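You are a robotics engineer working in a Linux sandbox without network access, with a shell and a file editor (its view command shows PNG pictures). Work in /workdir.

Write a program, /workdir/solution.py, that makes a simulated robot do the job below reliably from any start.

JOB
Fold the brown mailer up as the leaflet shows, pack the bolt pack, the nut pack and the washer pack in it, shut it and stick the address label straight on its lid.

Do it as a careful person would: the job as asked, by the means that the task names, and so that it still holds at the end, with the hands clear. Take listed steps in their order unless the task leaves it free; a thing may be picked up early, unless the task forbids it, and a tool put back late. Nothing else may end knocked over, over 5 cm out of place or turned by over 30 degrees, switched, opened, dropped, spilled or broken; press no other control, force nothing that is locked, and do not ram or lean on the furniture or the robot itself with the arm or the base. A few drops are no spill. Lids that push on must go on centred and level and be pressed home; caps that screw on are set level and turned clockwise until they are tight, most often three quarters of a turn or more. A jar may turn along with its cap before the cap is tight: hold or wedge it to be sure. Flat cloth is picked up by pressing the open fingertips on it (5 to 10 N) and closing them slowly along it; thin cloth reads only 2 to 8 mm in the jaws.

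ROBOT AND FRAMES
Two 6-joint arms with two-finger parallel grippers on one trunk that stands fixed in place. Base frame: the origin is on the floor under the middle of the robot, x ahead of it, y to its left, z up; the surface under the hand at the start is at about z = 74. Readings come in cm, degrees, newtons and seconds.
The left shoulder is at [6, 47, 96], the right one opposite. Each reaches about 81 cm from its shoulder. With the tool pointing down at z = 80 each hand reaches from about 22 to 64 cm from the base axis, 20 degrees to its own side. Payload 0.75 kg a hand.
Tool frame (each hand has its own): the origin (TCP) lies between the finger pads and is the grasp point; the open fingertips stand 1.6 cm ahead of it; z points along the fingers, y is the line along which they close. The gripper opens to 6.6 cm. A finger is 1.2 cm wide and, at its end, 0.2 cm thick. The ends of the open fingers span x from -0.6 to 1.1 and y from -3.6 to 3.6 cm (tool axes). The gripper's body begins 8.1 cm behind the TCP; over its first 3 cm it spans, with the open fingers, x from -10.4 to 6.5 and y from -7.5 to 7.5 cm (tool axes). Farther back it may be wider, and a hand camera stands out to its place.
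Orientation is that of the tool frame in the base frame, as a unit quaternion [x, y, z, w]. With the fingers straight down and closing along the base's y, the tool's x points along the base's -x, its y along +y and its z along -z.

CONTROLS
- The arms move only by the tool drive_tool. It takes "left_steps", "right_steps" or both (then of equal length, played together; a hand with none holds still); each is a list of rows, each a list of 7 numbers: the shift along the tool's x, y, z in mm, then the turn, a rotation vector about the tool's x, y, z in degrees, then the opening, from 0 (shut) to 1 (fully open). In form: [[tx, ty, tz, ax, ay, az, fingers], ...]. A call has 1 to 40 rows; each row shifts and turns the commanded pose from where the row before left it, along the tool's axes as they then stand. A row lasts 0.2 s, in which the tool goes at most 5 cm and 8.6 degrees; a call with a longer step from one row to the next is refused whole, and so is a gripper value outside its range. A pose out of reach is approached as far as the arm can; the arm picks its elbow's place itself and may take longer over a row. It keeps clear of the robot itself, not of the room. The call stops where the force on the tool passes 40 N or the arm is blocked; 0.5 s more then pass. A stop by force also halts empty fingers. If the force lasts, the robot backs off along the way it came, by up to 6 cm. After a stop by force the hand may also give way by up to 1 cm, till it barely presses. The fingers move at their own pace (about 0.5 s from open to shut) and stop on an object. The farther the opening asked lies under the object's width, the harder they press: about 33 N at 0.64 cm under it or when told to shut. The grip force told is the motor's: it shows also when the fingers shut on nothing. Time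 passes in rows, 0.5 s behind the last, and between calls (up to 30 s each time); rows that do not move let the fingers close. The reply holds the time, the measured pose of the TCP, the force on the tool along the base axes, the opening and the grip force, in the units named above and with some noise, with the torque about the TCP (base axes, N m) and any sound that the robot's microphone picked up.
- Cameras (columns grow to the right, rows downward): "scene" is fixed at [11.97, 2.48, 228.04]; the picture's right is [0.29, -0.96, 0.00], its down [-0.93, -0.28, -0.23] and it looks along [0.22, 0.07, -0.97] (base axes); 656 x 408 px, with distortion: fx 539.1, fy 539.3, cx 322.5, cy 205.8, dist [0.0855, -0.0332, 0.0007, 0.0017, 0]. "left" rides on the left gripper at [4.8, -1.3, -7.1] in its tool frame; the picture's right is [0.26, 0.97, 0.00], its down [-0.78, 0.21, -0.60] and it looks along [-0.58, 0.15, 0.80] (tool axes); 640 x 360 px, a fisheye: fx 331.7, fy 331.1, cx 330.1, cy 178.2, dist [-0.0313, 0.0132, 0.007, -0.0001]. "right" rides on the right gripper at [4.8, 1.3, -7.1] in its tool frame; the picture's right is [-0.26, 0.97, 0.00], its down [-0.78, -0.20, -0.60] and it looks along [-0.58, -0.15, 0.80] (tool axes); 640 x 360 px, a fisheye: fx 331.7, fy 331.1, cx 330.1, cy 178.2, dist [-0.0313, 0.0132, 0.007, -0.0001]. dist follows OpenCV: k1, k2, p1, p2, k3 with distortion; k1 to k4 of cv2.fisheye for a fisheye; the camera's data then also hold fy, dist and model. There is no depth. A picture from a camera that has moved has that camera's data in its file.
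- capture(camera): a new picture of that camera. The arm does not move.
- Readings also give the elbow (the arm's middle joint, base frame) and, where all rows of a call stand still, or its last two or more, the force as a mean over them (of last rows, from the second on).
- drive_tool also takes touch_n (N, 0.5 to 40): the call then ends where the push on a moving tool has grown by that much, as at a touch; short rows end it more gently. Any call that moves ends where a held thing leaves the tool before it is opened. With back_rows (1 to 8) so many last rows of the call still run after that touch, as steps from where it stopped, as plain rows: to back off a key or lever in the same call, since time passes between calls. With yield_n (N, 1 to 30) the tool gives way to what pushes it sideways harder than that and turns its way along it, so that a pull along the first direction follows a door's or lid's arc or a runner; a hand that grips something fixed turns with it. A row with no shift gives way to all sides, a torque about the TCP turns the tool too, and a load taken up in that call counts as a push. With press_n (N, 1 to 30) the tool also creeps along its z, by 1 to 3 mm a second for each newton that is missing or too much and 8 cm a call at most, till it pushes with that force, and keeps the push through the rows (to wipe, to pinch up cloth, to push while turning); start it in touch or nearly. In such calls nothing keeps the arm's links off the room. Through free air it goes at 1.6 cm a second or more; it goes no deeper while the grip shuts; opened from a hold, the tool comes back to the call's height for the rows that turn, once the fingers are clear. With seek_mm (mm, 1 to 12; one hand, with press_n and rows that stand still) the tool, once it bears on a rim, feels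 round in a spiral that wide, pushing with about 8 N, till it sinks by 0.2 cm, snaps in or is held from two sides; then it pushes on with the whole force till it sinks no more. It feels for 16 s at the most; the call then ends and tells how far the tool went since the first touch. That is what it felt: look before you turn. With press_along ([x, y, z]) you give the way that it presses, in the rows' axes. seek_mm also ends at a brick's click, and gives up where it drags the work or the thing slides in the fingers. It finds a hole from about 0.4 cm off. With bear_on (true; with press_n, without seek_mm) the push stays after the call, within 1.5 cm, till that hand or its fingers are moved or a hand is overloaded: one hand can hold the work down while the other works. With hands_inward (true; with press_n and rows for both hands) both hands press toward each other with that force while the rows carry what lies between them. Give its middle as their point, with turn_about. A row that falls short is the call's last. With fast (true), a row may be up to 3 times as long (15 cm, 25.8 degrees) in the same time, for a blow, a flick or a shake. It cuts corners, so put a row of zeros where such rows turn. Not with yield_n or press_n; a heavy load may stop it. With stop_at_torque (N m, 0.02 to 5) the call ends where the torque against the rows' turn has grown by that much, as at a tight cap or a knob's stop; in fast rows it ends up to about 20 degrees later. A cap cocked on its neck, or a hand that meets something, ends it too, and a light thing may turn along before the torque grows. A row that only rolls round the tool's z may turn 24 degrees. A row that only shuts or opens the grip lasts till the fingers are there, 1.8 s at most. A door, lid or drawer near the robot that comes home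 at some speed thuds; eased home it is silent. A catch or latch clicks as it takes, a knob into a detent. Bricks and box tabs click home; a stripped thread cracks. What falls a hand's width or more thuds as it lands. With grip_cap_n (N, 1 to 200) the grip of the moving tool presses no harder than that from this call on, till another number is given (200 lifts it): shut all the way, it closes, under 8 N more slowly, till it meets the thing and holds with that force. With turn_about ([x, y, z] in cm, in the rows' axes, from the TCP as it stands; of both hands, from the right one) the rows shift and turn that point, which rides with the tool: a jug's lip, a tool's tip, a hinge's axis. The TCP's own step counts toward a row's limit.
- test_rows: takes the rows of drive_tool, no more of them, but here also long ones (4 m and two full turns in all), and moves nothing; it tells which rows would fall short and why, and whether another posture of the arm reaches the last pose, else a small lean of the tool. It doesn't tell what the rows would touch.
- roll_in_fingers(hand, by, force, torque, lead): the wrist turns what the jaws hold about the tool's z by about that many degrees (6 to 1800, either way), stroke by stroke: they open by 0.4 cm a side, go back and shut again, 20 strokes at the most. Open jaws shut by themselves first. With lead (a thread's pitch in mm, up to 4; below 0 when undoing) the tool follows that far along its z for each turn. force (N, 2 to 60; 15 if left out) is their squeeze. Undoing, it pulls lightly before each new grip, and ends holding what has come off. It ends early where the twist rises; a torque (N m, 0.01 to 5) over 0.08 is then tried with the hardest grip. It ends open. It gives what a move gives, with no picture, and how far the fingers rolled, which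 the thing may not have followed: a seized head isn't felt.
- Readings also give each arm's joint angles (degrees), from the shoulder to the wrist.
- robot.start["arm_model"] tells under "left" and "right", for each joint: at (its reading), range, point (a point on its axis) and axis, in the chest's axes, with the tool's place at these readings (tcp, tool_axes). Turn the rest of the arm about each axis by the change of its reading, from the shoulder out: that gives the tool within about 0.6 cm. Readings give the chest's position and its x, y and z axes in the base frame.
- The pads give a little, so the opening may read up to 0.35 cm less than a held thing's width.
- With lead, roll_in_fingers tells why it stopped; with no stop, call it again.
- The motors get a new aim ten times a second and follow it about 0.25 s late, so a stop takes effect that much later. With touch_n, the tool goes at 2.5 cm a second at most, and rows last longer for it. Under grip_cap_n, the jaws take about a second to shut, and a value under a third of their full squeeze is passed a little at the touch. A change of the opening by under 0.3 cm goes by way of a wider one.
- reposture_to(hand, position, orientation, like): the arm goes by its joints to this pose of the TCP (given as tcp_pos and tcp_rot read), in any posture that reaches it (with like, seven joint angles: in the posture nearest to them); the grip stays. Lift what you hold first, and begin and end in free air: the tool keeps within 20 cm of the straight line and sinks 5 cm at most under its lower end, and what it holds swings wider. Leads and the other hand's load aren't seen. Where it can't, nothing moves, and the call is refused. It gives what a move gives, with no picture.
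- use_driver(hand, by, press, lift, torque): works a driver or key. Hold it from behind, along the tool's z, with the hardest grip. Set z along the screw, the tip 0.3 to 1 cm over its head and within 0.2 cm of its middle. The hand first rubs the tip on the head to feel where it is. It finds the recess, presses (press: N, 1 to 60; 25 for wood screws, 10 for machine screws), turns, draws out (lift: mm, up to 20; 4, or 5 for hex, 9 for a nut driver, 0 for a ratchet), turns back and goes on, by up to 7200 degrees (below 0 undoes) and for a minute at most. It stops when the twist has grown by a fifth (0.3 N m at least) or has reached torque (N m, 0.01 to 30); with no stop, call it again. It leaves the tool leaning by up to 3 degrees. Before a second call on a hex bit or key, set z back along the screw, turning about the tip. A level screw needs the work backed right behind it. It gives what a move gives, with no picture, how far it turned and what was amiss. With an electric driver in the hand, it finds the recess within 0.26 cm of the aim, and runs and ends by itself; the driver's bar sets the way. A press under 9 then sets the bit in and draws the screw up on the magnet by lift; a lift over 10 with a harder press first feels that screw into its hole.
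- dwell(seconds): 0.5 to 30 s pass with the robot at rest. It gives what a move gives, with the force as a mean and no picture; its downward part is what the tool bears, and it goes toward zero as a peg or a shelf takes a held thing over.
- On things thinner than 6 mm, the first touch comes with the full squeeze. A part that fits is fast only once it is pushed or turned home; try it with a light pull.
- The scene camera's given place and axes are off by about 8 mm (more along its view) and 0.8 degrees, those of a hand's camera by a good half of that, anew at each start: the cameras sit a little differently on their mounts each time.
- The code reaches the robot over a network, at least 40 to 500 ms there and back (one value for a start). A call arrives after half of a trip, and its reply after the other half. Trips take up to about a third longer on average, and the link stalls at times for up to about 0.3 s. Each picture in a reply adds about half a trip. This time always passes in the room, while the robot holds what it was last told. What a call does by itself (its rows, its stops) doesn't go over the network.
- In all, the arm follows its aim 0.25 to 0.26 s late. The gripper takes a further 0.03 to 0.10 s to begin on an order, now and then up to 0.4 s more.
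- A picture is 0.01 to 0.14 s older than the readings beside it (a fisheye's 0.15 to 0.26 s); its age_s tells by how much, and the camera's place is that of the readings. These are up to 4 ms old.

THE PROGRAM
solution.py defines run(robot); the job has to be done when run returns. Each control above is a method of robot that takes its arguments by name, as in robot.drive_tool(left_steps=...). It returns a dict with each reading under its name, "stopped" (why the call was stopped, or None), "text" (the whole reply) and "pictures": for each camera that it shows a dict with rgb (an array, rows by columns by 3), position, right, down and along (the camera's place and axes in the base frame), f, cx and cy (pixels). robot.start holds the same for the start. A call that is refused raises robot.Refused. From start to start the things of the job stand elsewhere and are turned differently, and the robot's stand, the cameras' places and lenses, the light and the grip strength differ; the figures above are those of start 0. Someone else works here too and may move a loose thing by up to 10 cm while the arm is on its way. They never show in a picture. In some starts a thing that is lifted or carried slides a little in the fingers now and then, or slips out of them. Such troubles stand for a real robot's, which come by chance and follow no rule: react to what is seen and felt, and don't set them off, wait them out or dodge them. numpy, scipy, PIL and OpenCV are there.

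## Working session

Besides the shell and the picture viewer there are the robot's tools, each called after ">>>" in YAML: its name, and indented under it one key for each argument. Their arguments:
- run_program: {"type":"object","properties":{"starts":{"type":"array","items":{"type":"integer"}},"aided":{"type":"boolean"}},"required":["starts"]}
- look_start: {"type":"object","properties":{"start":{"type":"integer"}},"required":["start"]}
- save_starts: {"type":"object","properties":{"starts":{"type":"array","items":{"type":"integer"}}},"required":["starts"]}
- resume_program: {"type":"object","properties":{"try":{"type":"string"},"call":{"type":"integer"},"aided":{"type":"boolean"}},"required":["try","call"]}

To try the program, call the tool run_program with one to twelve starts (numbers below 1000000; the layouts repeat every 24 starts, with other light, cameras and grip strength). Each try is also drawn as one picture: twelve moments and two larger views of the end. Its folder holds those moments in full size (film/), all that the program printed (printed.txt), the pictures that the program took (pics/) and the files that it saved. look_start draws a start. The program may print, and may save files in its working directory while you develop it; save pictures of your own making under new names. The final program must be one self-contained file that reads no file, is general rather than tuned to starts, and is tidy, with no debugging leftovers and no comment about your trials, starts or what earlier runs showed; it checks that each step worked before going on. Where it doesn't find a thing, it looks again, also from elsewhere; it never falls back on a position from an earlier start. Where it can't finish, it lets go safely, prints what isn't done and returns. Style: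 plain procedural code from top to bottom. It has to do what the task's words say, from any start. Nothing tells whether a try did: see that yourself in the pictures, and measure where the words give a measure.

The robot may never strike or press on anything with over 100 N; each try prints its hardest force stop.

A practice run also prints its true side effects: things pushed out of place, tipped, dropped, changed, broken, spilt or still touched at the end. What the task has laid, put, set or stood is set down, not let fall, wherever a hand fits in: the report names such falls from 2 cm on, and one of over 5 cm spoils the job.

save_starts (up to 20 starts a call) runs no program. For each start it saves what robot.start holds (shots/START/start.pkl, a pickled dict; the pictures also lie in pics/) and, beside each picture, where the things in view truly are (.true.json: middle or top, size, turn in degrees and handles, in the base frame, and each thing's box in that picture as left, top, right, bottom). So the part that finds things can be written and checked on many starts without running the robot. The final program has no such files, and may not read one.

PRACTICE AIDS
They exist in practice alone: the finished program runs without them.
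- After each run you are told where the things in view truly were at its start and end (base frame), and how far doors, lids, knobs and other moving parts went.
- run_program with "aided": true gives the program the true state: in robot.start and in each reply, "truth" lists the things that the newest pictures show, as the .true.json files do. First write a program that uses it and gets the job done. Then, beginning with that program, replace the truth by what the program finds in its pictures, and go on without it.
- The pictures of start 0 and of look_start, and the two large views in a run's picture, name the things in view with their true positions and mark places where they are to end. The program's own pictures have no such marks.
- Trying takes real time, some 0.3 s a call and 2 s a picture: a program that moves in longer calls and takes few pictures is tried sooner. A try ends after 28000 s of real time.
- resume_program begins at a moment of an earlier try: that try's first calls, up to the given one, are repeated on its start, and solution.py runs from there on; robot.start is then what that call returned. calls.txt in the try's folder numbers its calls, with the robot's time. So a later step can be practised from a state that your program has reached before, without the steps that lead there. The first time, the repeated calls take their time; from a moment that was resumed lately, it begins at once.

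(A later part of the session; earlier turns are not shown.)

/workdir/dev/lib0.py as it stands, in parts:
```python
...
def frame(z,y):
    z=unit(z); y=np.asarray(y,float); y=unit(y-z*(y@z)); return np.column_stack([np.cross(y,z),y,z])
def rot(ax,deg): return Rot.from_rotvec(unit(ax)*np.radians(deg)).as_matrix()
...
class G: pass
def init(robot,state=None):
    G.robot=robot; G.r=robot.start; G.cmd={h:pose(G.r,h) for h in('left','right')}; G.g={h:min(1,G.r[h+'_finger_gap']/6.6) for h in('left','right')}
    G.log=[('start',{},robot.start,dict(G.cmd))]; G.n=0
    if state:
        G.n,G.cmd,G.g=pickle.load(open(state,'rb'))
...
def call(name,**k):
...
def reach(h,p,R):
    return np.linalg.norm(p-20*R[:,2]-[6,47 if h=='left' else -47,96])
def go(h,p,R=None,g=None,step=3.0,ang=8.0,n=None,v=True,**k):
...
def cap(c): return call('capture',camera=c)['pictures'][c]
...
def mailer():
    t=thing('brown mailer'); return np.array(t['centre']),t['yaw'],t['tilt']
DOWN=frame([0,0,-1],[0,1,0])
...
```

View /workdir/v/m.png

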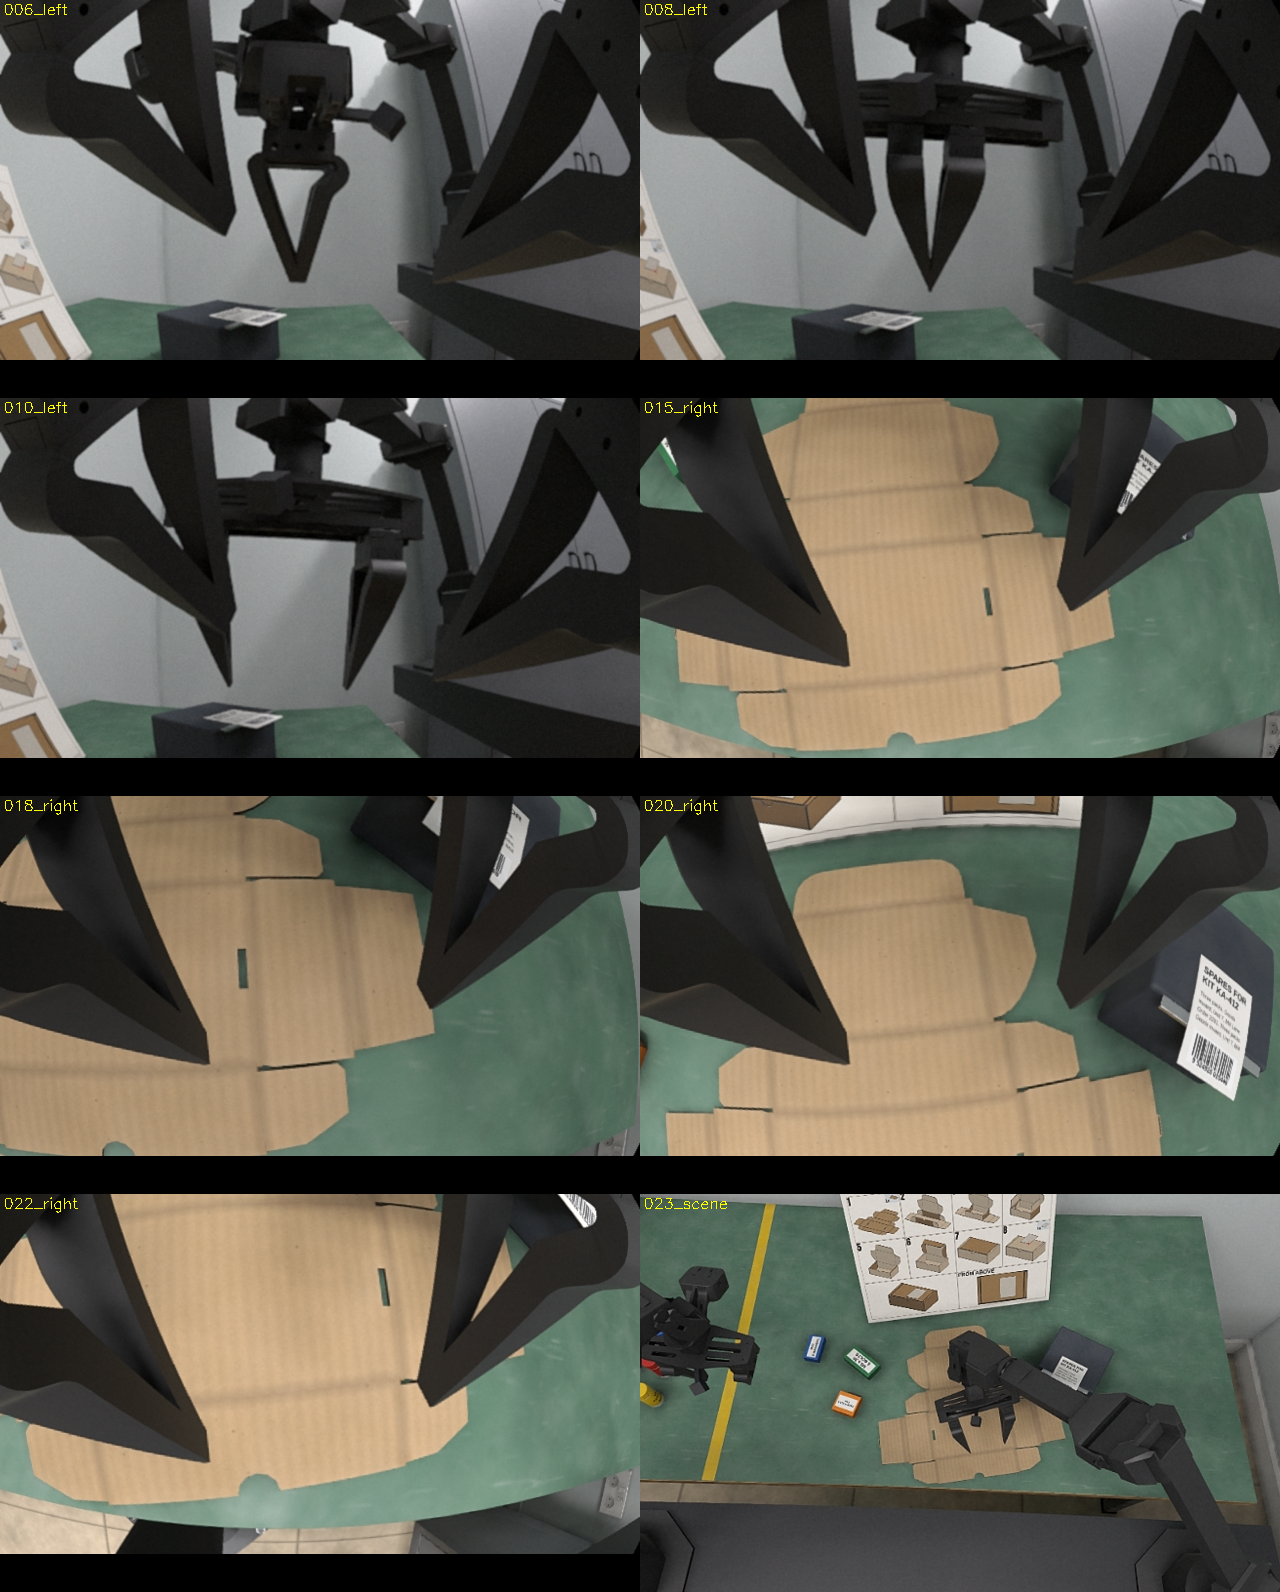

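```bash
cd /workdir; cat > dev/cam.py <<'E'
import numpy as np, cv2, pickle, json
from scipy.spatial.transform import Rotation as Rot
from scipy.optimize import least_squares
from scipy.ndimage import map_coordinates
np.set_printoptions(precision=2, suppress=True, linewidth=200)
def campose(pic):
    return np.array(pic['position'],float), Rot.from_matrix(np.column_stack([pic['right'],pic['down'],pic['along']])).as_matrix()
def lens(pic,C):
    d=pic['dist']; x,y,z=C[...,0],C[...,1],C[...,2]
    if pic['model']=='fisheye':
        r=np.hypot(x,y)+1e-9; t=np.arctan2(r,z); t2=t*t
        s=t*(1+t2*(d[0]+t2*(d[1]+t2*(d[2]+t2*d[3]))))/r; u,v=x*s,y*s
    else:
        x,y=x/z,y/z; r2=x*x+y*y; k=1+r2*(d[0]+r2*(d[1]+r2*d[4]))
        u=x*k+2*d[2]*x*y+d[3]*(r2+2*x*x); v=y*k+d[2]*(r2+2*y*y)+2*d[3]*x*y
    return np.stack([u*pic['f']+pic['cx'],v*pic['fy']+pic['cy']],-1)
def project(pic,P,pose=None):
    p,R=pose or campose(pic)
    return lens(pic,(np.asarray(P,float)-p)@R)
def rays(pic,uv):
    K=np.array([[pic['f'],0,pic['cx']],[0,pic['fy'],pic['cy']],[0,0,1]]); uv=np.asarray(uv,float).reshape(-1,1,2)
    if pic['model']=='fisheye': xy=cv2.fisheye.undistortPoints(uv,K,np.array(pic['dist'],float))
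    else: xy=cv2.undistortPoints(uv,K,np.array(pic['dist'],float))
    d=np.c_[xy.reshape(-1,2),np.ones(len(uv))]; return d/np.linalg.norm(d,axis=1,keepdims=True)
def rz(a):
    a=np.radians(a); return np.array([[np.cos(a),-np.sin(a),0],[np.sin(a),np.cos(a),0],[0,0,1]])
def rectify(pic,c,yaw,pose=None,res=25,box=(-21,21,-12,26),z=74.3):
    X,Y=np.meshgrid(np.arange(box[0],box[1],1/res),np.arange(box[3],box[2],-1/res))
    P=np.stack([X,Y,0*X],-1)@rz(yaw).T+[c[0],c[1],z]
    uv=project(pic,P,pose).astype(np.float32)
    return cv2.remap(pic['rgb'],uv[...,0],uv[...,1],cv2.INTER_CUBIC)
def grid(im,res=25,box=(-21,21,-12,26),step=2):
    im=im.copy(); o=im.copy()
    for x in range(int(np.ceil(box[0]/step))*step,box[1],step):
        cv2.line(o,(int((x-box[0])*res),0),(int((x-box[0])*res),9999),(255,255,255),1); cv2.putText(im,str(x),(int((x-box[0])*res)+2,12),0,0.4,(255,255,0),1)
    for y in range(int(np.ceil(box[2]/step))*step,box[3],step):
        cv2.line(o,(0,int((box[3]-y)*res)),(9999,int((box[3]-y)*res)),(255,255,255),1); cv2.putText(im,str(y),(2,int((box[3]-y)*res)-2),0,0.4,(255,255,0),1)
    return cv2.addWeighted(im,0.75,o,0.25,0)
def show(im,name='m'): cv2.imwrite(f'/workdir/v/{name}.png',np.ascontiguousarray(im[:,:,::-1]))
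E
cd dev; python3 - <<'E'
from cam import *
log=pickle.load(open('../runs/005_start9/log.pkl','rb'))
pics=[l[2]['pictures']['right'] for l in log if l[0]=='capture' and l[1]['camera']=='right']
# slots / outer wall corners by hand in the flipped montage
pic=pics[0]
uv=np.array([(987-640,602-398),(1113-640,638-398),(678-640,683-398),(901-640,745-398),(1030-640,535-398)],float)
uv=np.array([639,359])-uv
M=np.array([(7.9,0,0),(19.1,-4.8,0),(-19.1,-4.8,0),(0,-10.15,0),(12.6,5.3,0)])
P=M@rz(-79).T+[35.3,-9.4,74.3]
p0,R0=campose(pic)
f=lambda x:np.r_[(project(pic,P,(p0+x[:3],Rot.from_rotvec(x[3:]).as_matrix()@R0))-uv).ravel(),x[:3]*0.5]
s=least_squares(f,np.zeros(6)); print(s.x[:3],np.degrees(s.x[3:]),s.fun)
x=s.x
show(grid(rectify(pic,(35.3,-9.4),-79,(p0+x[:3],Rot.from_rotvec(x[3:]).as_matrix()@R0))))
E
```

```text
[-0.92  0.85 -1.29] [-7.66 -5.39  4.02] [ 0.06  0.66 -0.12 -1.23 -0.07 -0.13 -0.43  0.11  0.54  0.44 -0.46  0.42 -0.64]
```

View /workdir/v/m.png

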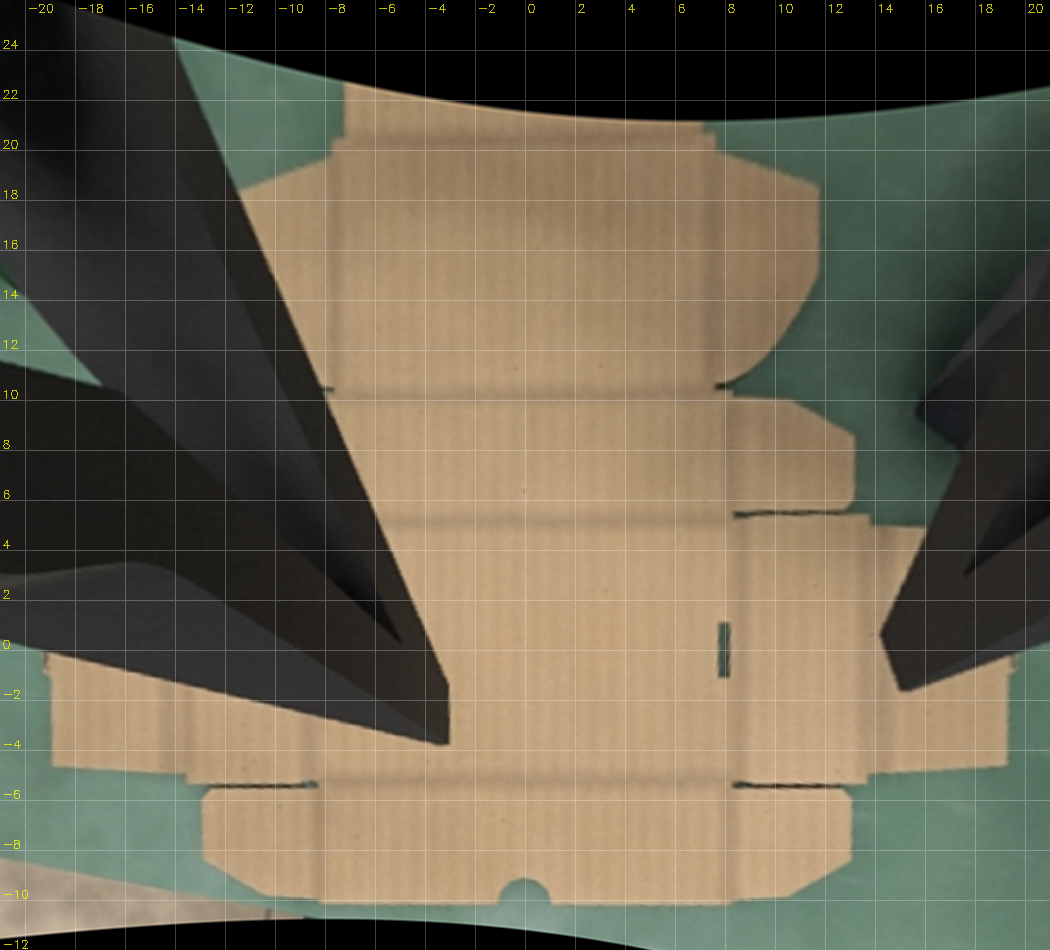

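```bash
cd /workdir; cat > dev/e4.py <<'E'
def main(robot):
    init(robot)
    c,yaw,_=mailer()
    rng=np.random.default_rng(1)
    for h,s in (('right',-1),('left',1)):
        o='left' if h=='right' else 'right'
        go(o,[30,-s*36,102],DOWN)
        k=0
        while k<16:
            tilt=rng.uniform(0,55); az=rng.uniform(-70,110)
            z=np.array([np.sin(np.radians(tilt))*np.sin(np.radians(az)),-s*np.sin(np.radians(tilt))*np.cos(np.radians(az)),-np.cos(np.radians(tilt))])
            R=frame(z,rot([0,0,1],-s*rng.uniform(-30,120))@[0,1,0])
            al=R@[-.58,.15*s,.8]
            if al[2]>-0.55: continue
            tgt=np.r_[c[:2]+rng.uniform(-4,4,2)+[3,0],74]
            eye=tgt-al*rng.uniform(20,30)
            p=eye-R@[4.8,-1.3*s,-7.1]
            if reach(h,p,R)>57 or p[2]<84 or eye[0]<22 or (p-20*R[:,2])[0]<18: continue
            k+=1
            r=call('reposture_to',hand=h,position=list(p),orientation=list(Rot.from_matrix(R).as_quat()),like=G.r[h+'_joint angles'])
            G.cmd[h]=(p,R); G.log[-1]=G.log[-1][:3]+(dict(G.cmd),)
            go(h,p,n=1); cap(h)
E
cat dev/lib0.py dev/e4.py > solution.py
```

```text
(no output)
```

>>> run_program:
  starts: [20,13,44]
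  aided: true

```text
start 20: the program ran to its end; ended at 82 s after 98 calls; force stops 0; side effects: none; picture: runs/006_start20/film.png
truly, at the start (base frame, cm): brown mailer middle [40.9, -0.7, 74.1], turned -88.0 degrees; bolt pack middle [57.6, 14.9, 75.0], turned 19.0 degrees; brown mailer inside top [41.3, -0.7, 74.3], turned -88.0 degrees; nut pack middle [45.2, 23.0, 74.9], turned 88.0 degrees; washer pack middle [64.6, 41.4, 74.9], turned 117.0 degrees; address label middle [50.4, -29.4, 81.5], turned -93.0 degrees; brown mailer right front ear middle [33.7, -11.4, 74.1], turned to -0.0 degrees (shut 90.0, open 0.0); brown mailer front wall middle [33.3, -0.9, 74.1], turned to 0.0 degrees (shut 90.0, open 0.0); brown mailer left front ear middle [33.1, 9.5, 74.1], turned to -0.0 degrees (shut 90.0, open 0.0); brown mailer right outer wall middle [41.2, -11.8, 74.1], turned to -0.0 degrees (shut 90.0, open 0.0); brown mailer left inner wall middle [40.4, 16.0, 74.1], turned to 0.0 degrees (shut 90.0, open 0.0); brown mailer left wall top middle [40.5, 13.2, 74.1], turned to -0.0 degrees (shut 90.0, open 0.0); brown mailer right wall top middle [41.3, -14.6, 74.1], turned to -0.0 degrees (shut 90.0, open 0.0); brown mailer left outer wall middle [40.6, 10.4, 74.1], turned to -0.0 degrees (shut 90.0, open 0.0); brown mailer right inner wall middle [41.3, -17.4, 74.1], turned to 0.0 degrees (shut 90.0, open 0.0); brown mailer right back ear middle [48.7, -11.0, 74.1], turned to 0.0 degrees (shut 90.0, open 0.0)
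truly, at the end (base frame, cm): brown mailer middle [40.9, -0.7, 74.1], turned -88.0 degrees; bolt pack middle [57.6, 14.9, 75.0], turned 19.0 degrees; brown mailer inside top [41.3, -0.7, 74.3], turned -88.0 degrees; nut pack middle [45.2, 23.0, 74.9], turned 88.0 degrees; washer pack middle [64.6, 41.4, 74.9], turned 117.0 degrees; address label middle [50.4, -29.4, 81.5], turned -93.0 degrees; brown mailer left front ear middle [33.1, 9.5, 74.1], turned to -0.0 degrees (shut 90.0, open 0.0); brown mailer left outer wall middle [40.6, 10.4, 74.1], turned to -0.0 degrees (shut 90.0, open 0.0); brown mailer front wall middle [33.3, -0.9, 74.1], turned to 0.0 degrees (shut 90.0, open 0.0); brown mailer left wall top middle [40.5, 13.2, 74.1], turned to -0.0 degrees (shut 90.0, open 0.0); brown mailer left inner wall middle [40.4, 16.0, 74.1], turned to 0.0 degrees (shut 90.0, open 0.0); brown mailer left back ear middle [48.1, 10.0, 74.1], turned to 0.0 degrees (shut 90.0, open 0.0); brown mailer back wall middle [48.5, -0.5, 74.1], turned to -0.0 degrees (shut 90.0, open 0.0); brown mailer right front ear middle [33.7, -11.4, 74.1], turned to -0.0 degrees (shut 90.0, open 0.0); brown mailer right outer wall middle [41.2, -11.8, 74.1], turned to -0.0 degrees (shut 90.0, open 0.0); brown mailer left lid wing middle [55.9, 9.0, 74.1], turned to 0.0 degrees (shut 90.0, open 0.0)
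truly, parts that move: brown mailer right front ear turns from 90 (shut) to 0 (open) degrees: -0 at the start, -0 to -0 on the way, -0 at the end; brown mailer front wall turns from 90 (shut) to 0 (open) degrees: 0 at the start, 0 to 0 on the way, 0 at the end; brown mailer left front ear turns from 90 (shut) to 0 (open) degrees: -0 at the start, -0 to -0 on the way, -0 at the end; brown mailer right outer wall turns from 90 (shut) to 0 (open) degrees: -0 at the start, -0 to -0 on the way, -0 at the end; brown mailer left inner wall turns from 90 (shut) to 0 (open) degrees: 0 at the start, 0 to 0 on the way, 0 at the end; brown mailer left wall top turns from 90 (shut) to 0 (open) degrees: -0 at the start, -0 to -0 on the way, -0 at the end; brown mailer right wall top turns from 90 (shut) to 0 (open) degrees: -0 at the start, -0 to -0 on the way, -0 at the end; brown mailer left outer wall turns from 90 (shut) to 0 (open) degrees: -0 at the start, -0 to -0 on the way, -0 at the end
-1.04] [-0.9  1.  -0.5] F [-11.1, -9.9, -0.2]  t 21.2
27 r goal [31.75 -2.95 86.75] err [-0.09 -0.47 -1.77] [-1.9  1.2  0.2] F [6.3, 9.9, -3.2]  t 24.5
30 r goal [36.15 -5.74 85.89] err [-0.41 -0.44 -0.91] [-1.2  0.8 -0.1] F [-6.5, -7.4, 0.7]  t 26.6
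33 r goal [31.99 -2.72 85.95] err [-0.47 -0.37 -0.89] [-1.1  0.7  0.1] F [-7.0, -9.6, 0.6]  t 28.4
36 r goal [ 42.7  -13.15  85.41] err [-0.4  -0.28 -1.78] [-1.6  1.4  0. ] F [9.0, 7.8, -3.1]  t 31.0
39 r goal [ 40.17 -10.74  86.8 ] err [-0.49 -0.18 -1.64] [-1.7  1.5  0.7] F [9.4, 7.9, -3.0]  t 32.9
42 r goal [33.92 -2.51 90.78] err [-0.16 -0.51 -0.95] [-1.4  0.7  0.2] F [-5.7, -9.5, -0.1]  t 35.5
45 r goal [ 42.64 -12.16  84.96] err [-0.34 -0.05 -0.87] [-0.9  1.1  0.1] F [2.8, 2.5, 0.8]  t 38.8
48 r goal [32.01  2.82 84.35] err [-0.04 -0.6  -1.01] [-1.3  0.3 -0. ] F [-3.9, -8.6, 0.9]  t 43.3
50 r goal [ 30. -36. 102.] err [ 0.36 13.13 -6.63] [ 1.5 -6.5 -8.1] F [5.1, 6.9, 0.1]  t 46.2
52 l goal [35.72  9.95 87.41] err [-0.32  0.54 -0.78] [1.3 1.  0.4] F [-5.9, 6.0, 0.7]  t 48.6
55 l goal [37.85  7.66 90.36] err [-0.16  0.48 -0.84] [0.8 0.9 0.7] F [-6.7, 8.9, -1.0]  t 50.6
58 l goal [46.96 11.96 85.55] err [-0.48  0.25 -0.95] [1.  1.4 0.3] F [-10.0, 8.2, 0.7]  t 53.0
61 l goal [37.66  3.98 85.76] err [-0.25  0.47 -1.99] [ 2.   1.3 -0.2] F [8.3, -11.1, -2.1]  t 55.6
64 l goal [37.07 12.15 86.06] err [-0.38  0.24 -1.46] [1.5 1.4 0. ] F [6.3, -5.6, -2.7]  t 57.9
67 l goal [36.31  6.51 86.86] err [-0.13  0.59 -0.91] [ 0.9  0.8 -0.4] F [-6.4, 8.4, 0.2]  t 60.1
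70 l goal [34.36  4.6  87.25] err [-0.26  0.33 -1.78] [ 1.9  1.3 -0.4] F [7.1, -9.5, -2.2]  t 62.0
73 l goal [33.56  7.21 89.01] err [-0.36  0.19 -1.62] [ 1.6  1.2 -0.1] F [6.6, -8.8, -2.7]  t 63.9
76 l goal [43.19  7.84 89.17] err [-0.42  0.27 -0.99] [1.  1.  0.1] F [-6.8, 8.4, 0.1]  t 66.3
79 l goal [33.63  9.21 89.19] err [-0.37  0.18 -1.49] [ 1.4  1.1 -0.6] F [6.2, -8.2, -2.2]  t 68.5
82 l goal [33.5   6.07 84.46] err [-0.2   0.28 -0.66] [0.8 0.6 0.1] F [1.9, -2.6, 2.3]  t 70.4
85 l goal [32.75 10.14 85.36] err [-0.07  0.37 -1.14] [1.4 1.  0.4] F [2.2, -4.6, -1.8]  t 73.2
88 l goal [41.26 17.33 86.76] err [-0.41  0.24 -1.4 ] [1.5 1.4 0.2] F [6.4, -4.6, -2.5]  t 75.9
91 l goal [39.25  3.23 84.67] err [-0.19  0.54 -1.  ] [ 1.2  0.8 -0. ] F [-6.9, 8.8, 0.3]  t 78.3
94 l goal [37.53  5.31 85.25] err [-0.2   0.44 -1.97] [1.6 1.5 0.6] F [8.6, -10.2, -2.5]  t 80.6
97 l goal [37.59  5.94 84.84] err [-0.54  0.26 -1.94] [ 1.7  1.4 -0.5] F [8.3, -10.9, -2.6]  t 82.3

start 13: the program ran to its end; ended at 83 s after 98 calls; force stops 0; side effects: none; picture: runs/006_start13/film.png
truly, at the start (base frame, cm): brown mailer middle [37.6, -4.2, 74.1], turned -65.0 degrees; bolt pack middle [46.7, 17.8, 75.0], turned 123.0 degrees; brown mailer inside top [38.0, -4.0, 74.3], turned -65.0 degrees; nut pack middle [34.1, 33.1, 74.9], turned -129.0 degrees; washer pack middle [43.4, 35.8, 74.9], turned -35.0 degrees; address label middle [44.9, -34.0, 81.5], turned -123.0 degrees; brown mailer left inner wall middle [30.7, 10.9, 74.1], turned to 0.0 degrees (shut 90.0, open 0.0); brown mailer left wall top middle [31.8, 8.4, 74.1], turned to -0.0 degrees (shut 90.0, open 0.0); brown mailer left back ear middle [40.1, 8.4, 74.1], turned to 0.0 degrees (shut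 90.0, open 0.0); brown mailer front wall middle [30.7, -7.4, 74.1], turned to 0.0 degrees (shut 90.0, open 0.0); brown mailer left lid wing middle [47.6, 10.5, 74.1], turned to 0.0 degrees (shut 90.0, open 0.0); brown mailer left outer wall middle [33.0, 5.9, 74.1], turned to -0.0 degrees (shut 90.0, open 0.0); brown mailer left front ear middle [26.4, 2.1, 74.1], turned to -0.0 degrees (shut 90.0, open 0.0); brown mailer right front ear middle [35.2, -16.9, 74.1], turned to -0.0 degrees (shut 90.0, open 0.0); brown mailer right outer wall middle [42.3, -14.3, 74.1], turned to -0.0 degrees (shut 90.0, open 0.0); brown mailer back wall middle [44.6, -1.0, 74.1], turned to -0.0 degrees (shut 90.0, open 0.0)
truly, at the end (base frame, cm): brown mailer middle [37.6, -4.2, 74.1], turned -65.0 degrees; bolt pack middle [46.7, 17.8, 75.0], turned 123.0 degrees; brown mailer inside top [38.0, -4.0, 74.3], turned -65.0 degrees; nut pack middle [34.1, 33.1, 74.9], turned -129.0 degrees; washer pack middle [43.4, 35.8, 74.9], turned -35.0 degrees; address label middle [44.9, -34.0, 81.5], turned -123.0 degrees; brown mailer left outer wall middle [33.0, 5.9, 74.1], turned to -0.0 degrees (shut 90.0, open 0.0); brown mailer left wall top middle [31.8, 8.4, 74.1], turned to -0.0 degrees (shut 90.0, open 0.0); brown mailer left front ear middle [26.4, 2.1, 74.1], turned to -0.0 degrees (shut 90.0, open 0.0); brown mailer left back ear middle [40.1, 8.4, 74.1], turned to 0.0 degrees (shut 90.0, open 0.0); brown mailer left inner wall middle [30.7, 10.9, 74.1], turned to 0.0 degrees (shut 90.0, open 0.0); brown mailer front wall middle [30.7, -7.4, 74.1], turned to 0.0 degrees (shut 90.0, open 0.0); brown mailer back wall middle [44.6, -1.0, 74.1], turned to -0.0 degrees (shut 90.0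, open 0.0); brown mailer left lid wing middle [47.6, 10.5, 74.1], turned to 0.0 degrees (shut 90.0, open 0.0); brown mailer lid middle [51.4, 2.1, 74.1], turned to -0.0 degrees (shut 90.0, open 0.0); brown mailer right outer wall middle [42.3, -14.3, 74.1], turned to -0.0 degrees (shut 90.0, open 0.0)
truly, parts that move: brown mailer left inner wall turns from 90 (shut) to 0 (open) degrees: 0 at the start, 0 to 0 on the way, 0 at the end; brown mailer left wall top turns from 90 (shut) to 0 (open) degrees: -0 at the start, -0 to -0 on the way, -0 at the end; brown mailer left back ear turns from 90 (shut) to 0 (open) degrees: 0 at the start, 0 to 0 on the way, 0 at the end; brown mailer front wall turns from 90 (shut) to 0 (open) degrees: 0 at the start, 0 to 0 on the way, 0 at the end; brown mailer left lid wing turns from 90 (shut) to 0 (open) degrees: 0 at the start, 0 to 0 on the way, 0 at the end; brown mailer left outer wall turns from 90 (shut) to 0 (open) degrees: -0 at the start, -0 to -0 on the way, -0 at the end; brown mailer left front ear turns from 90 (shut) to 0 (open) degrees: -0 at the start, -0 to -0 on the way, -0 at the end; brown mailer right front ear turns from 90 (shut) to 0 (open) degrees: -0 at the start, -0 to -0 on the way, -0 at the end
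[-1.2  1.5  0.3] F [6.8, 6.0, -2.4]  t 21.1
27 r goal [ 43.65 -12.27  88.03] err [-0.21 -0.57 -0.95] [-1.1  0.9 -0.6] F [-8.9, -8.5, 0.0]  t 23.4
30 r goal [28.45 -6.45 86.75] err [-0.11 -0.43 -1.41] [-1.7  0.8  0.1] F [3.8, 6.7, -3.5]  t 26.8
33 r goal [32.85 -9.24 85.89] err [-0.52 -0.38 -0.82] [-1.1  0.9  0.3] F [-3.8, -4.0, 1.1]  t 29.0
36 r goal [28.69 -6.22 85.95] err [-0.41 -0.42 -0.74] [-1.   0.6 -0.4] F [-5.1, -8.4, 0.3]  t 30.9
39 r goal [ 39.4  -16.65  85.41] err [-0.35 -0.28 -1.42] [-1.3  1.4  0.1] F [8.3, 6.3, -3.6]  t 33.6
42 r goal [ 36.87 -14.24  86.8 ] err [-0.39 -0.18 -1.37] [-1.5  1.5  0.8] F [6.0, 6.9, -3.3]  t 35.6
45 r goal [30.62 -6.01 90.78] err [-0.19 -0.64 -1.47] [-1.9  1.2  0.1] F [-1.5, -3.7, -3.8]  t 38.3
48 r goal [ 39.34 -15.66  84.96] err [-0.23 -0.01 -0.43] [-0.4  0.4  0.1] F [1.4, 2.2, 3.0]  t 41.7
50 r goal [ 30. -36. 102.] err [-0.31 -0.07 -1.05] [-0.6  1.6  0.6] F [-1.0, 0.7, -4.7]  t 45.2
52 l goal [28.71 -9.77 84.35] err [-0.27  0.59 -1.23] [ 1.7  0.8 -0.2] F [-4.4, 16.7, 1.9]  t 48.1
55 l goal [32.42  6.45 87.41] err [-0.33  0.18 -1.71] [ 1.8  1.2 -0. ] F [6.8, -9.8, -2.3]  t 51.2
58 l goal [34.55  4.16 90.36] err [-0.07  0.56 -0.98] [1.  0.8 0.6] F [-6.4, 10.4, -0.4]  t 53.2
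61 l goal [43.66  8.46 85.55] err [-0.51  0.28 -1.  ] [1.  0.8 0.2] F [-6.9, 7.5, 1.5]  t 55.6
64 l goal [34.36  0.48 85.76] err [-0.05  0.42 -1.44] [ 1.6  0.9 -0.1] F [4.7, -6.5, 0.0]  t 58.3
67 l goal [33.77  8.65 86.06] err [-0.47  0.23 -1.54] [1.6 1.4 0.1] F [4.4, -8.3, -3.3]  t 60.7
70 l goal [33.01  3.01 86.86] err [-0.11  0.65 -0.94] [1.2 0.6 0.1] F [-6.1, 10.0, 0.3]  t 63.0
73 l goal [31.06  1.1  87.25] err [-0.27  0.41 -1.43] [ 1.6  1.1 -0.4] F [2.1, -1.9, -1.3]  t 64.9
76 l goal [30.26  3.71 89.01] err [-0.34  0.17 -1.72] [1.9 1.2 0. ] F [4.9, -10.5, -1.6]  t 66.9
79 l goal [39.89  4.34 89.17] err [-0.47  0.26 -1.11] [1.3 1.  0. ] F [-6.8, 8.4, 0.5]  t 69.4
82 l goal [30.33  5.71 89.19] err [-0.4   0.18 -1.6 ] [ 1.7  0.9 -0.8] F [6.5, -10.8, -2.4]  t 71.8
85 l goal [30.2   2.57 84.46] err [-0.23  0.6  -0.84] [ 1.2  0.6 -0.1] F [-4.5, 8.7, 1.7]  t 73.7
88 l goal [37.96 13.83 86.76] err [-0.4   0.21 -1.47] [1.1 1.3 0.2] F [6.7, -8.8, -2.8]  t 76.0
91 l goal [35.95 -0.27 84.67] err [-0.18  0.64 -1.04] [ 1.4  0.7 -0. ] F [-7.2, 12.6, 1.1]  t 78.5
94 l goal [34.23  1.81 85.25] err [-0.07  0.62 -2.1 ] [1.9 1.2 0.7] F [7.3, -9.8, -3.9]  t 80.8
97 l goal [34.29  2.44 84.84] err [-0.44  0.39 -1.99] [ 2.   1.  -0.5] F [8.2, -12.8, -3.2]  t 82.5

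start 44: the program ran to its end; ended at 87 s after 98 calls; force stops 0; side effects: none; picture: runs/006_start44/film.png
truly, at the start (base frame, cm): brown mailer middle [40.9, -0.7, 74.1], turned -88.0 degrees; bolt pack middle [57.6, 14.9, 75.0], turned 19.0 degrees; brown mailer inside top [41.3, -0.7, 74.3], turned -88.0 degrees; nut pack middle [45.2, 23.0, 74.9], turned 88.0 degrees; washer pack middle [64.6, 41.4, 74.9], turned 117.0 degrees; address label middle [50.4, -29.4, 81.5], turned -93.0 degrees; brown mailer right front ear middle [33.7, -11.4, 74.1], turned to -0.0 degrees (shut 90.0, open 0.0); brown mailer left front ear middle [33.1, 9.5, 74.1], turned to -0.0 degrees (shut 90.0, open 0.0); brown mailer front wall middle [33.3, -0.9, 74.1], turned to 0.0 degrees (shut 90.0, open 0.0); brown mailer left inner wall middle [40.4, 16.0, 74.1], turned to 0.0 degrees (shut 90.0, open 0.0); brown mailer left wall top middle [40.5, 13.2, 74.1], turned to -0.0 degrees (shut 90.0, open 0.0); brown mailer left outer wall middle [40.6, 10.4, 74.1], turned to -0.0 degrees (shut 90.0, open 0.0); brown mailer right outer wall middle [41.2, -11.8, 74.1], turned to -0.0 degrees (shut 90.0, open 0.0); brown mailer right wall top middle [41.3, -14.6, 74.1], turned to -0.0 degrees (shut 90.0, open 0.0); brown mailer right inner wall middle [41.3, -17.4, 74.1], turned to 0.0 degrees (shut 90.0, open 0.0); brown mailer left back ear middle [48.1, 10.0, 74.1], turned to 0.0 degrees (shut 90.0, open 0.0)
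truly, at the end (base frame, cm): brown mailer middle [40.9, -0.7, 74.1], turned -88.0 degrees; bolt pack middle [57.6, 14.9, 75.0], turned 19.0 degrees; brown mailer inside top [41.3, -0.7, 74.3], turned -88.0 degrees; nut pack middle [45.2, 23.0, 74.9], turned 88.0 degrees; washer pack middle [64.6, 41.4, 74.9], turned 117.0 degrees; address label middle [50.4, -29.4, 81.5], turned -93.0 degrees; brown mailer left front ear middle [33.1, 9.5, 74.1], turned to -0.0 degrees (shut 90.0, open 0.0); brown mailer left outer wall middle [40.6, 10.4, 74.1], turned to -0.0 degrees (shut 90.0, open 0.0); brown mailer front wall middle [33.3, -0.9, 74.1], turned to 0.0 degrees (shut 90.0, open 0.0); brown mailer left wall top middle [40.5, 13.2, 74.1], turned to -0.0 degrees (shut 90.0, open 0.0); brown mailer left inner wall middle [40.4, 16.0, 74.1], turned to 0.0 degrees (shut 90.0, open 0.0); brown mailer left back ear middle [48.1, 10.0, 74.1], turned to 0.0 degrees (shut 90.0, open 0.0); brown mailer back wall middle [48.5, -0.5, 74.1], turned to -0.0 degrees (shut 90.0, open 0.0); brown mailer right front ear middle [33.7, -11.4, 74.1], turned to -0.0 degrees (shut 90.0, open 0.0); brown mailer right outer wall middle [41.2, -11.8, 74.1], turned to -0.0 degrees (shut 90.0, open 0.0); brown mailer left lid wing middle [55.9, 9.0, 74.1], turned to 0.0 degrees (shut 90.0, open 0.0)
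truly, parts that move: brown mailer right front ear turns from 90 (shut) to 0 (open) degrees: -0 at the start, -0 to -0 on the way, -0 at the end; brown mailer left front ear turns from 90 (shut) to 0 (open) degrees: -0 at the start, -0 to -0 on the way, -0 at the end; brown mailer front wall turns from 90 (shut) to 0 (open) degrees: 0 at the start, 0 to 0 on the way, 0 at the end; brown mailer left inner wall turns from 90 (shut) to 0 (open) degrees: 0 at the start, 0 to 0 on the way, 0 at the end; brown mailer left wall top turns from 90 (shut) to 0 (open) degrees: -0 at the start, -0 to -0 on the way, -0 at the end; brown mailer left outer wall turns from 90 (shut) to 0 (open) degrees: -0 at the start, -0 to -0 on the way, -0 at the end; brown mailer right outer wall turns from 90 (shut) to 0 (open) degrees: -0 at the start, -0 to -0 on the way, -0 at the end; brown mailer right wall top turns from 90 (shut) to 0 (open) degrees: -0 at the start, -0 to -0 on the way, -0 at the end
.08] [-0.8  1.1 -0.5] F [-10.9, -10.8, 0.2]  t 22.2
27 r goal [31.75 -2.95 86.75] err [-0.07 -0.51 -1.79] [-2.   1.2 -0. ] F [5.6, 11.0, -2.4]  t 25.7
30 r goal [36.15 -5.74 85.89] err [-0.38 -0.48 -0.86] [-1.   0.7  0. ] F [-6.7, -7.4, 0.7]  t 27.9
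33 r goal [31.99 -2.72 85.95] err [-0.37 -0.42 -0.94] [-1.4  0.7 -0.3] F [-5.3, -9.7, 0.1]  t 30.0
36 r goal [ 42.7  -13.15  85.41] err [-0.45 -0.2  -1.79] [-1.6  1.5  0.1] F [7.2, 7.5, -3.7]  t 32.7
39 r goal [ 40.17 -10.74  86.8 ] err [-0.51 -0.21 -1.76] [-1.4  1.6  0.6] F [7.5, 6.2, -3.7]  t 34.8
42 r goal [33.92 -2.51 90.78] err [-0.17 -0.51 -0.95] [-1.1  0.7  0.1] F [-3.7, -6.9, 0.5]  t 37.5
45 r goal [ 42.64 -12.16  84.96] err [-0.35 -0.1  -0.93] [-0.9  0.9  0.1] F [4.7, 2.8, 1.4]  t 41.0
48 r goal [32.01  2.82 84.35] err [-0.   -0.64 -1.01] [-1.3  0.5 -0.3] F [-4.4, -9.9, 2.1]  t 45.6
50 r goal [ 30. -36. 102.] err [ 0.35 12.98 -6.84] [ 1.6 -6.7 -8. ] F [5.2, 6.7, -0.2]  t 48.6
52 l goal [35.72  9.95 87.41] err [-0.37  0.55 -0.8 ] [1.3 1.  0.5] F [-6.4, 7.1, 2.3]  t 51.1
55 l goal [37.85  7.66 90.36] err [-0.24  0.43 -0.9 ] [1.2 1.  0.3] F [-6.7, 8.7, -1.4]  t 53.2
58 l goal [46.96 11.96 85.55] err [-0.46  0.29 -0.97] [1.  1.2 0.3] F [-10.1, 8.2, 0.8]  t 55.7
61 l goal [37.66  3.98 85.76] err [-0.18  0.55 -2.03] [2.  1.3 0.2] F [7.1, -8.0, -3.3]  t 58.4
64 l goal [37.07 12.15 86.06] err [-0.45  0.27 -1.45] [1.5 1.6 0.1] F [5.4, -8.5, -3.2]  t 60.9
67 l goal [36.31  6.51 86.86] err [-0.16  0.58 -0.87] [ 0.9  0.7 -0.3] F [-5.9, 7.9, 0.8]  t 63.2
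70 l goal [34.36  4.6  87.25] err [-0.38  0.32 -1.81] [ 1.7  1.3 -0.5] F [5.7, -10.5, -2.2]  t 65.2
73 l goal [33.56  7.21 89.01] err [-0.36  0.25 -1.62] [1.6 1.2 0. ] F [6.3, -9.4, -2.1]  t 67.3
76 l goal [43.19  7.84 89.17] err [-0.54  0.21 -1.03] [0.9 1.3 0.1] F [-7.8, 9.1, 0.4]  t 69.8
79 l goal [33.63  9.21 89.19] err [-0.35  0.18 -1.48] [ 1.4  1.  -0.7] F [5.6, -8.0, -1.0]  t 72.3
82 l goal [33.5   6.07 84.46] err [-0.15  0.37 -0.54] [ 0.8  0.4 -0.2] F [-0.1, 0.2, 3.4]  t 74.3
85 l goal [32.75 10.14 85.36] err [-0.03  0.33 -1.06] [1.1 0.8 0.3] F [3.0, -4.2, -0.2]  t 77.2
88 l goal [41.26 17.33 86.76] err [-0.35  0.2  -1.43] [ 1.3  1.6 -0. ] F [8.0, -6.0, -3.2]  t 80.0
91 l goal [39.25  3.23 84.67] err [-0.32  0.55 -0.97] [ 1.1  0.8 -0.3] F [-8.3, 10.6, 1.3]  t 82.6
94 l goal [37.53  5.31 85.25] err [-0.13  0.49 -1.97] [1.6 1.3 0.6] F [8.7, -10.0, -2.3]  t 85.0
97 l goal [37.59  5.94 84.84] err [-0.54  0.29 -1.91] [ 1.6  1.4 -0.7] F [8.0, -10.9, -3.2]  t 86.8
```

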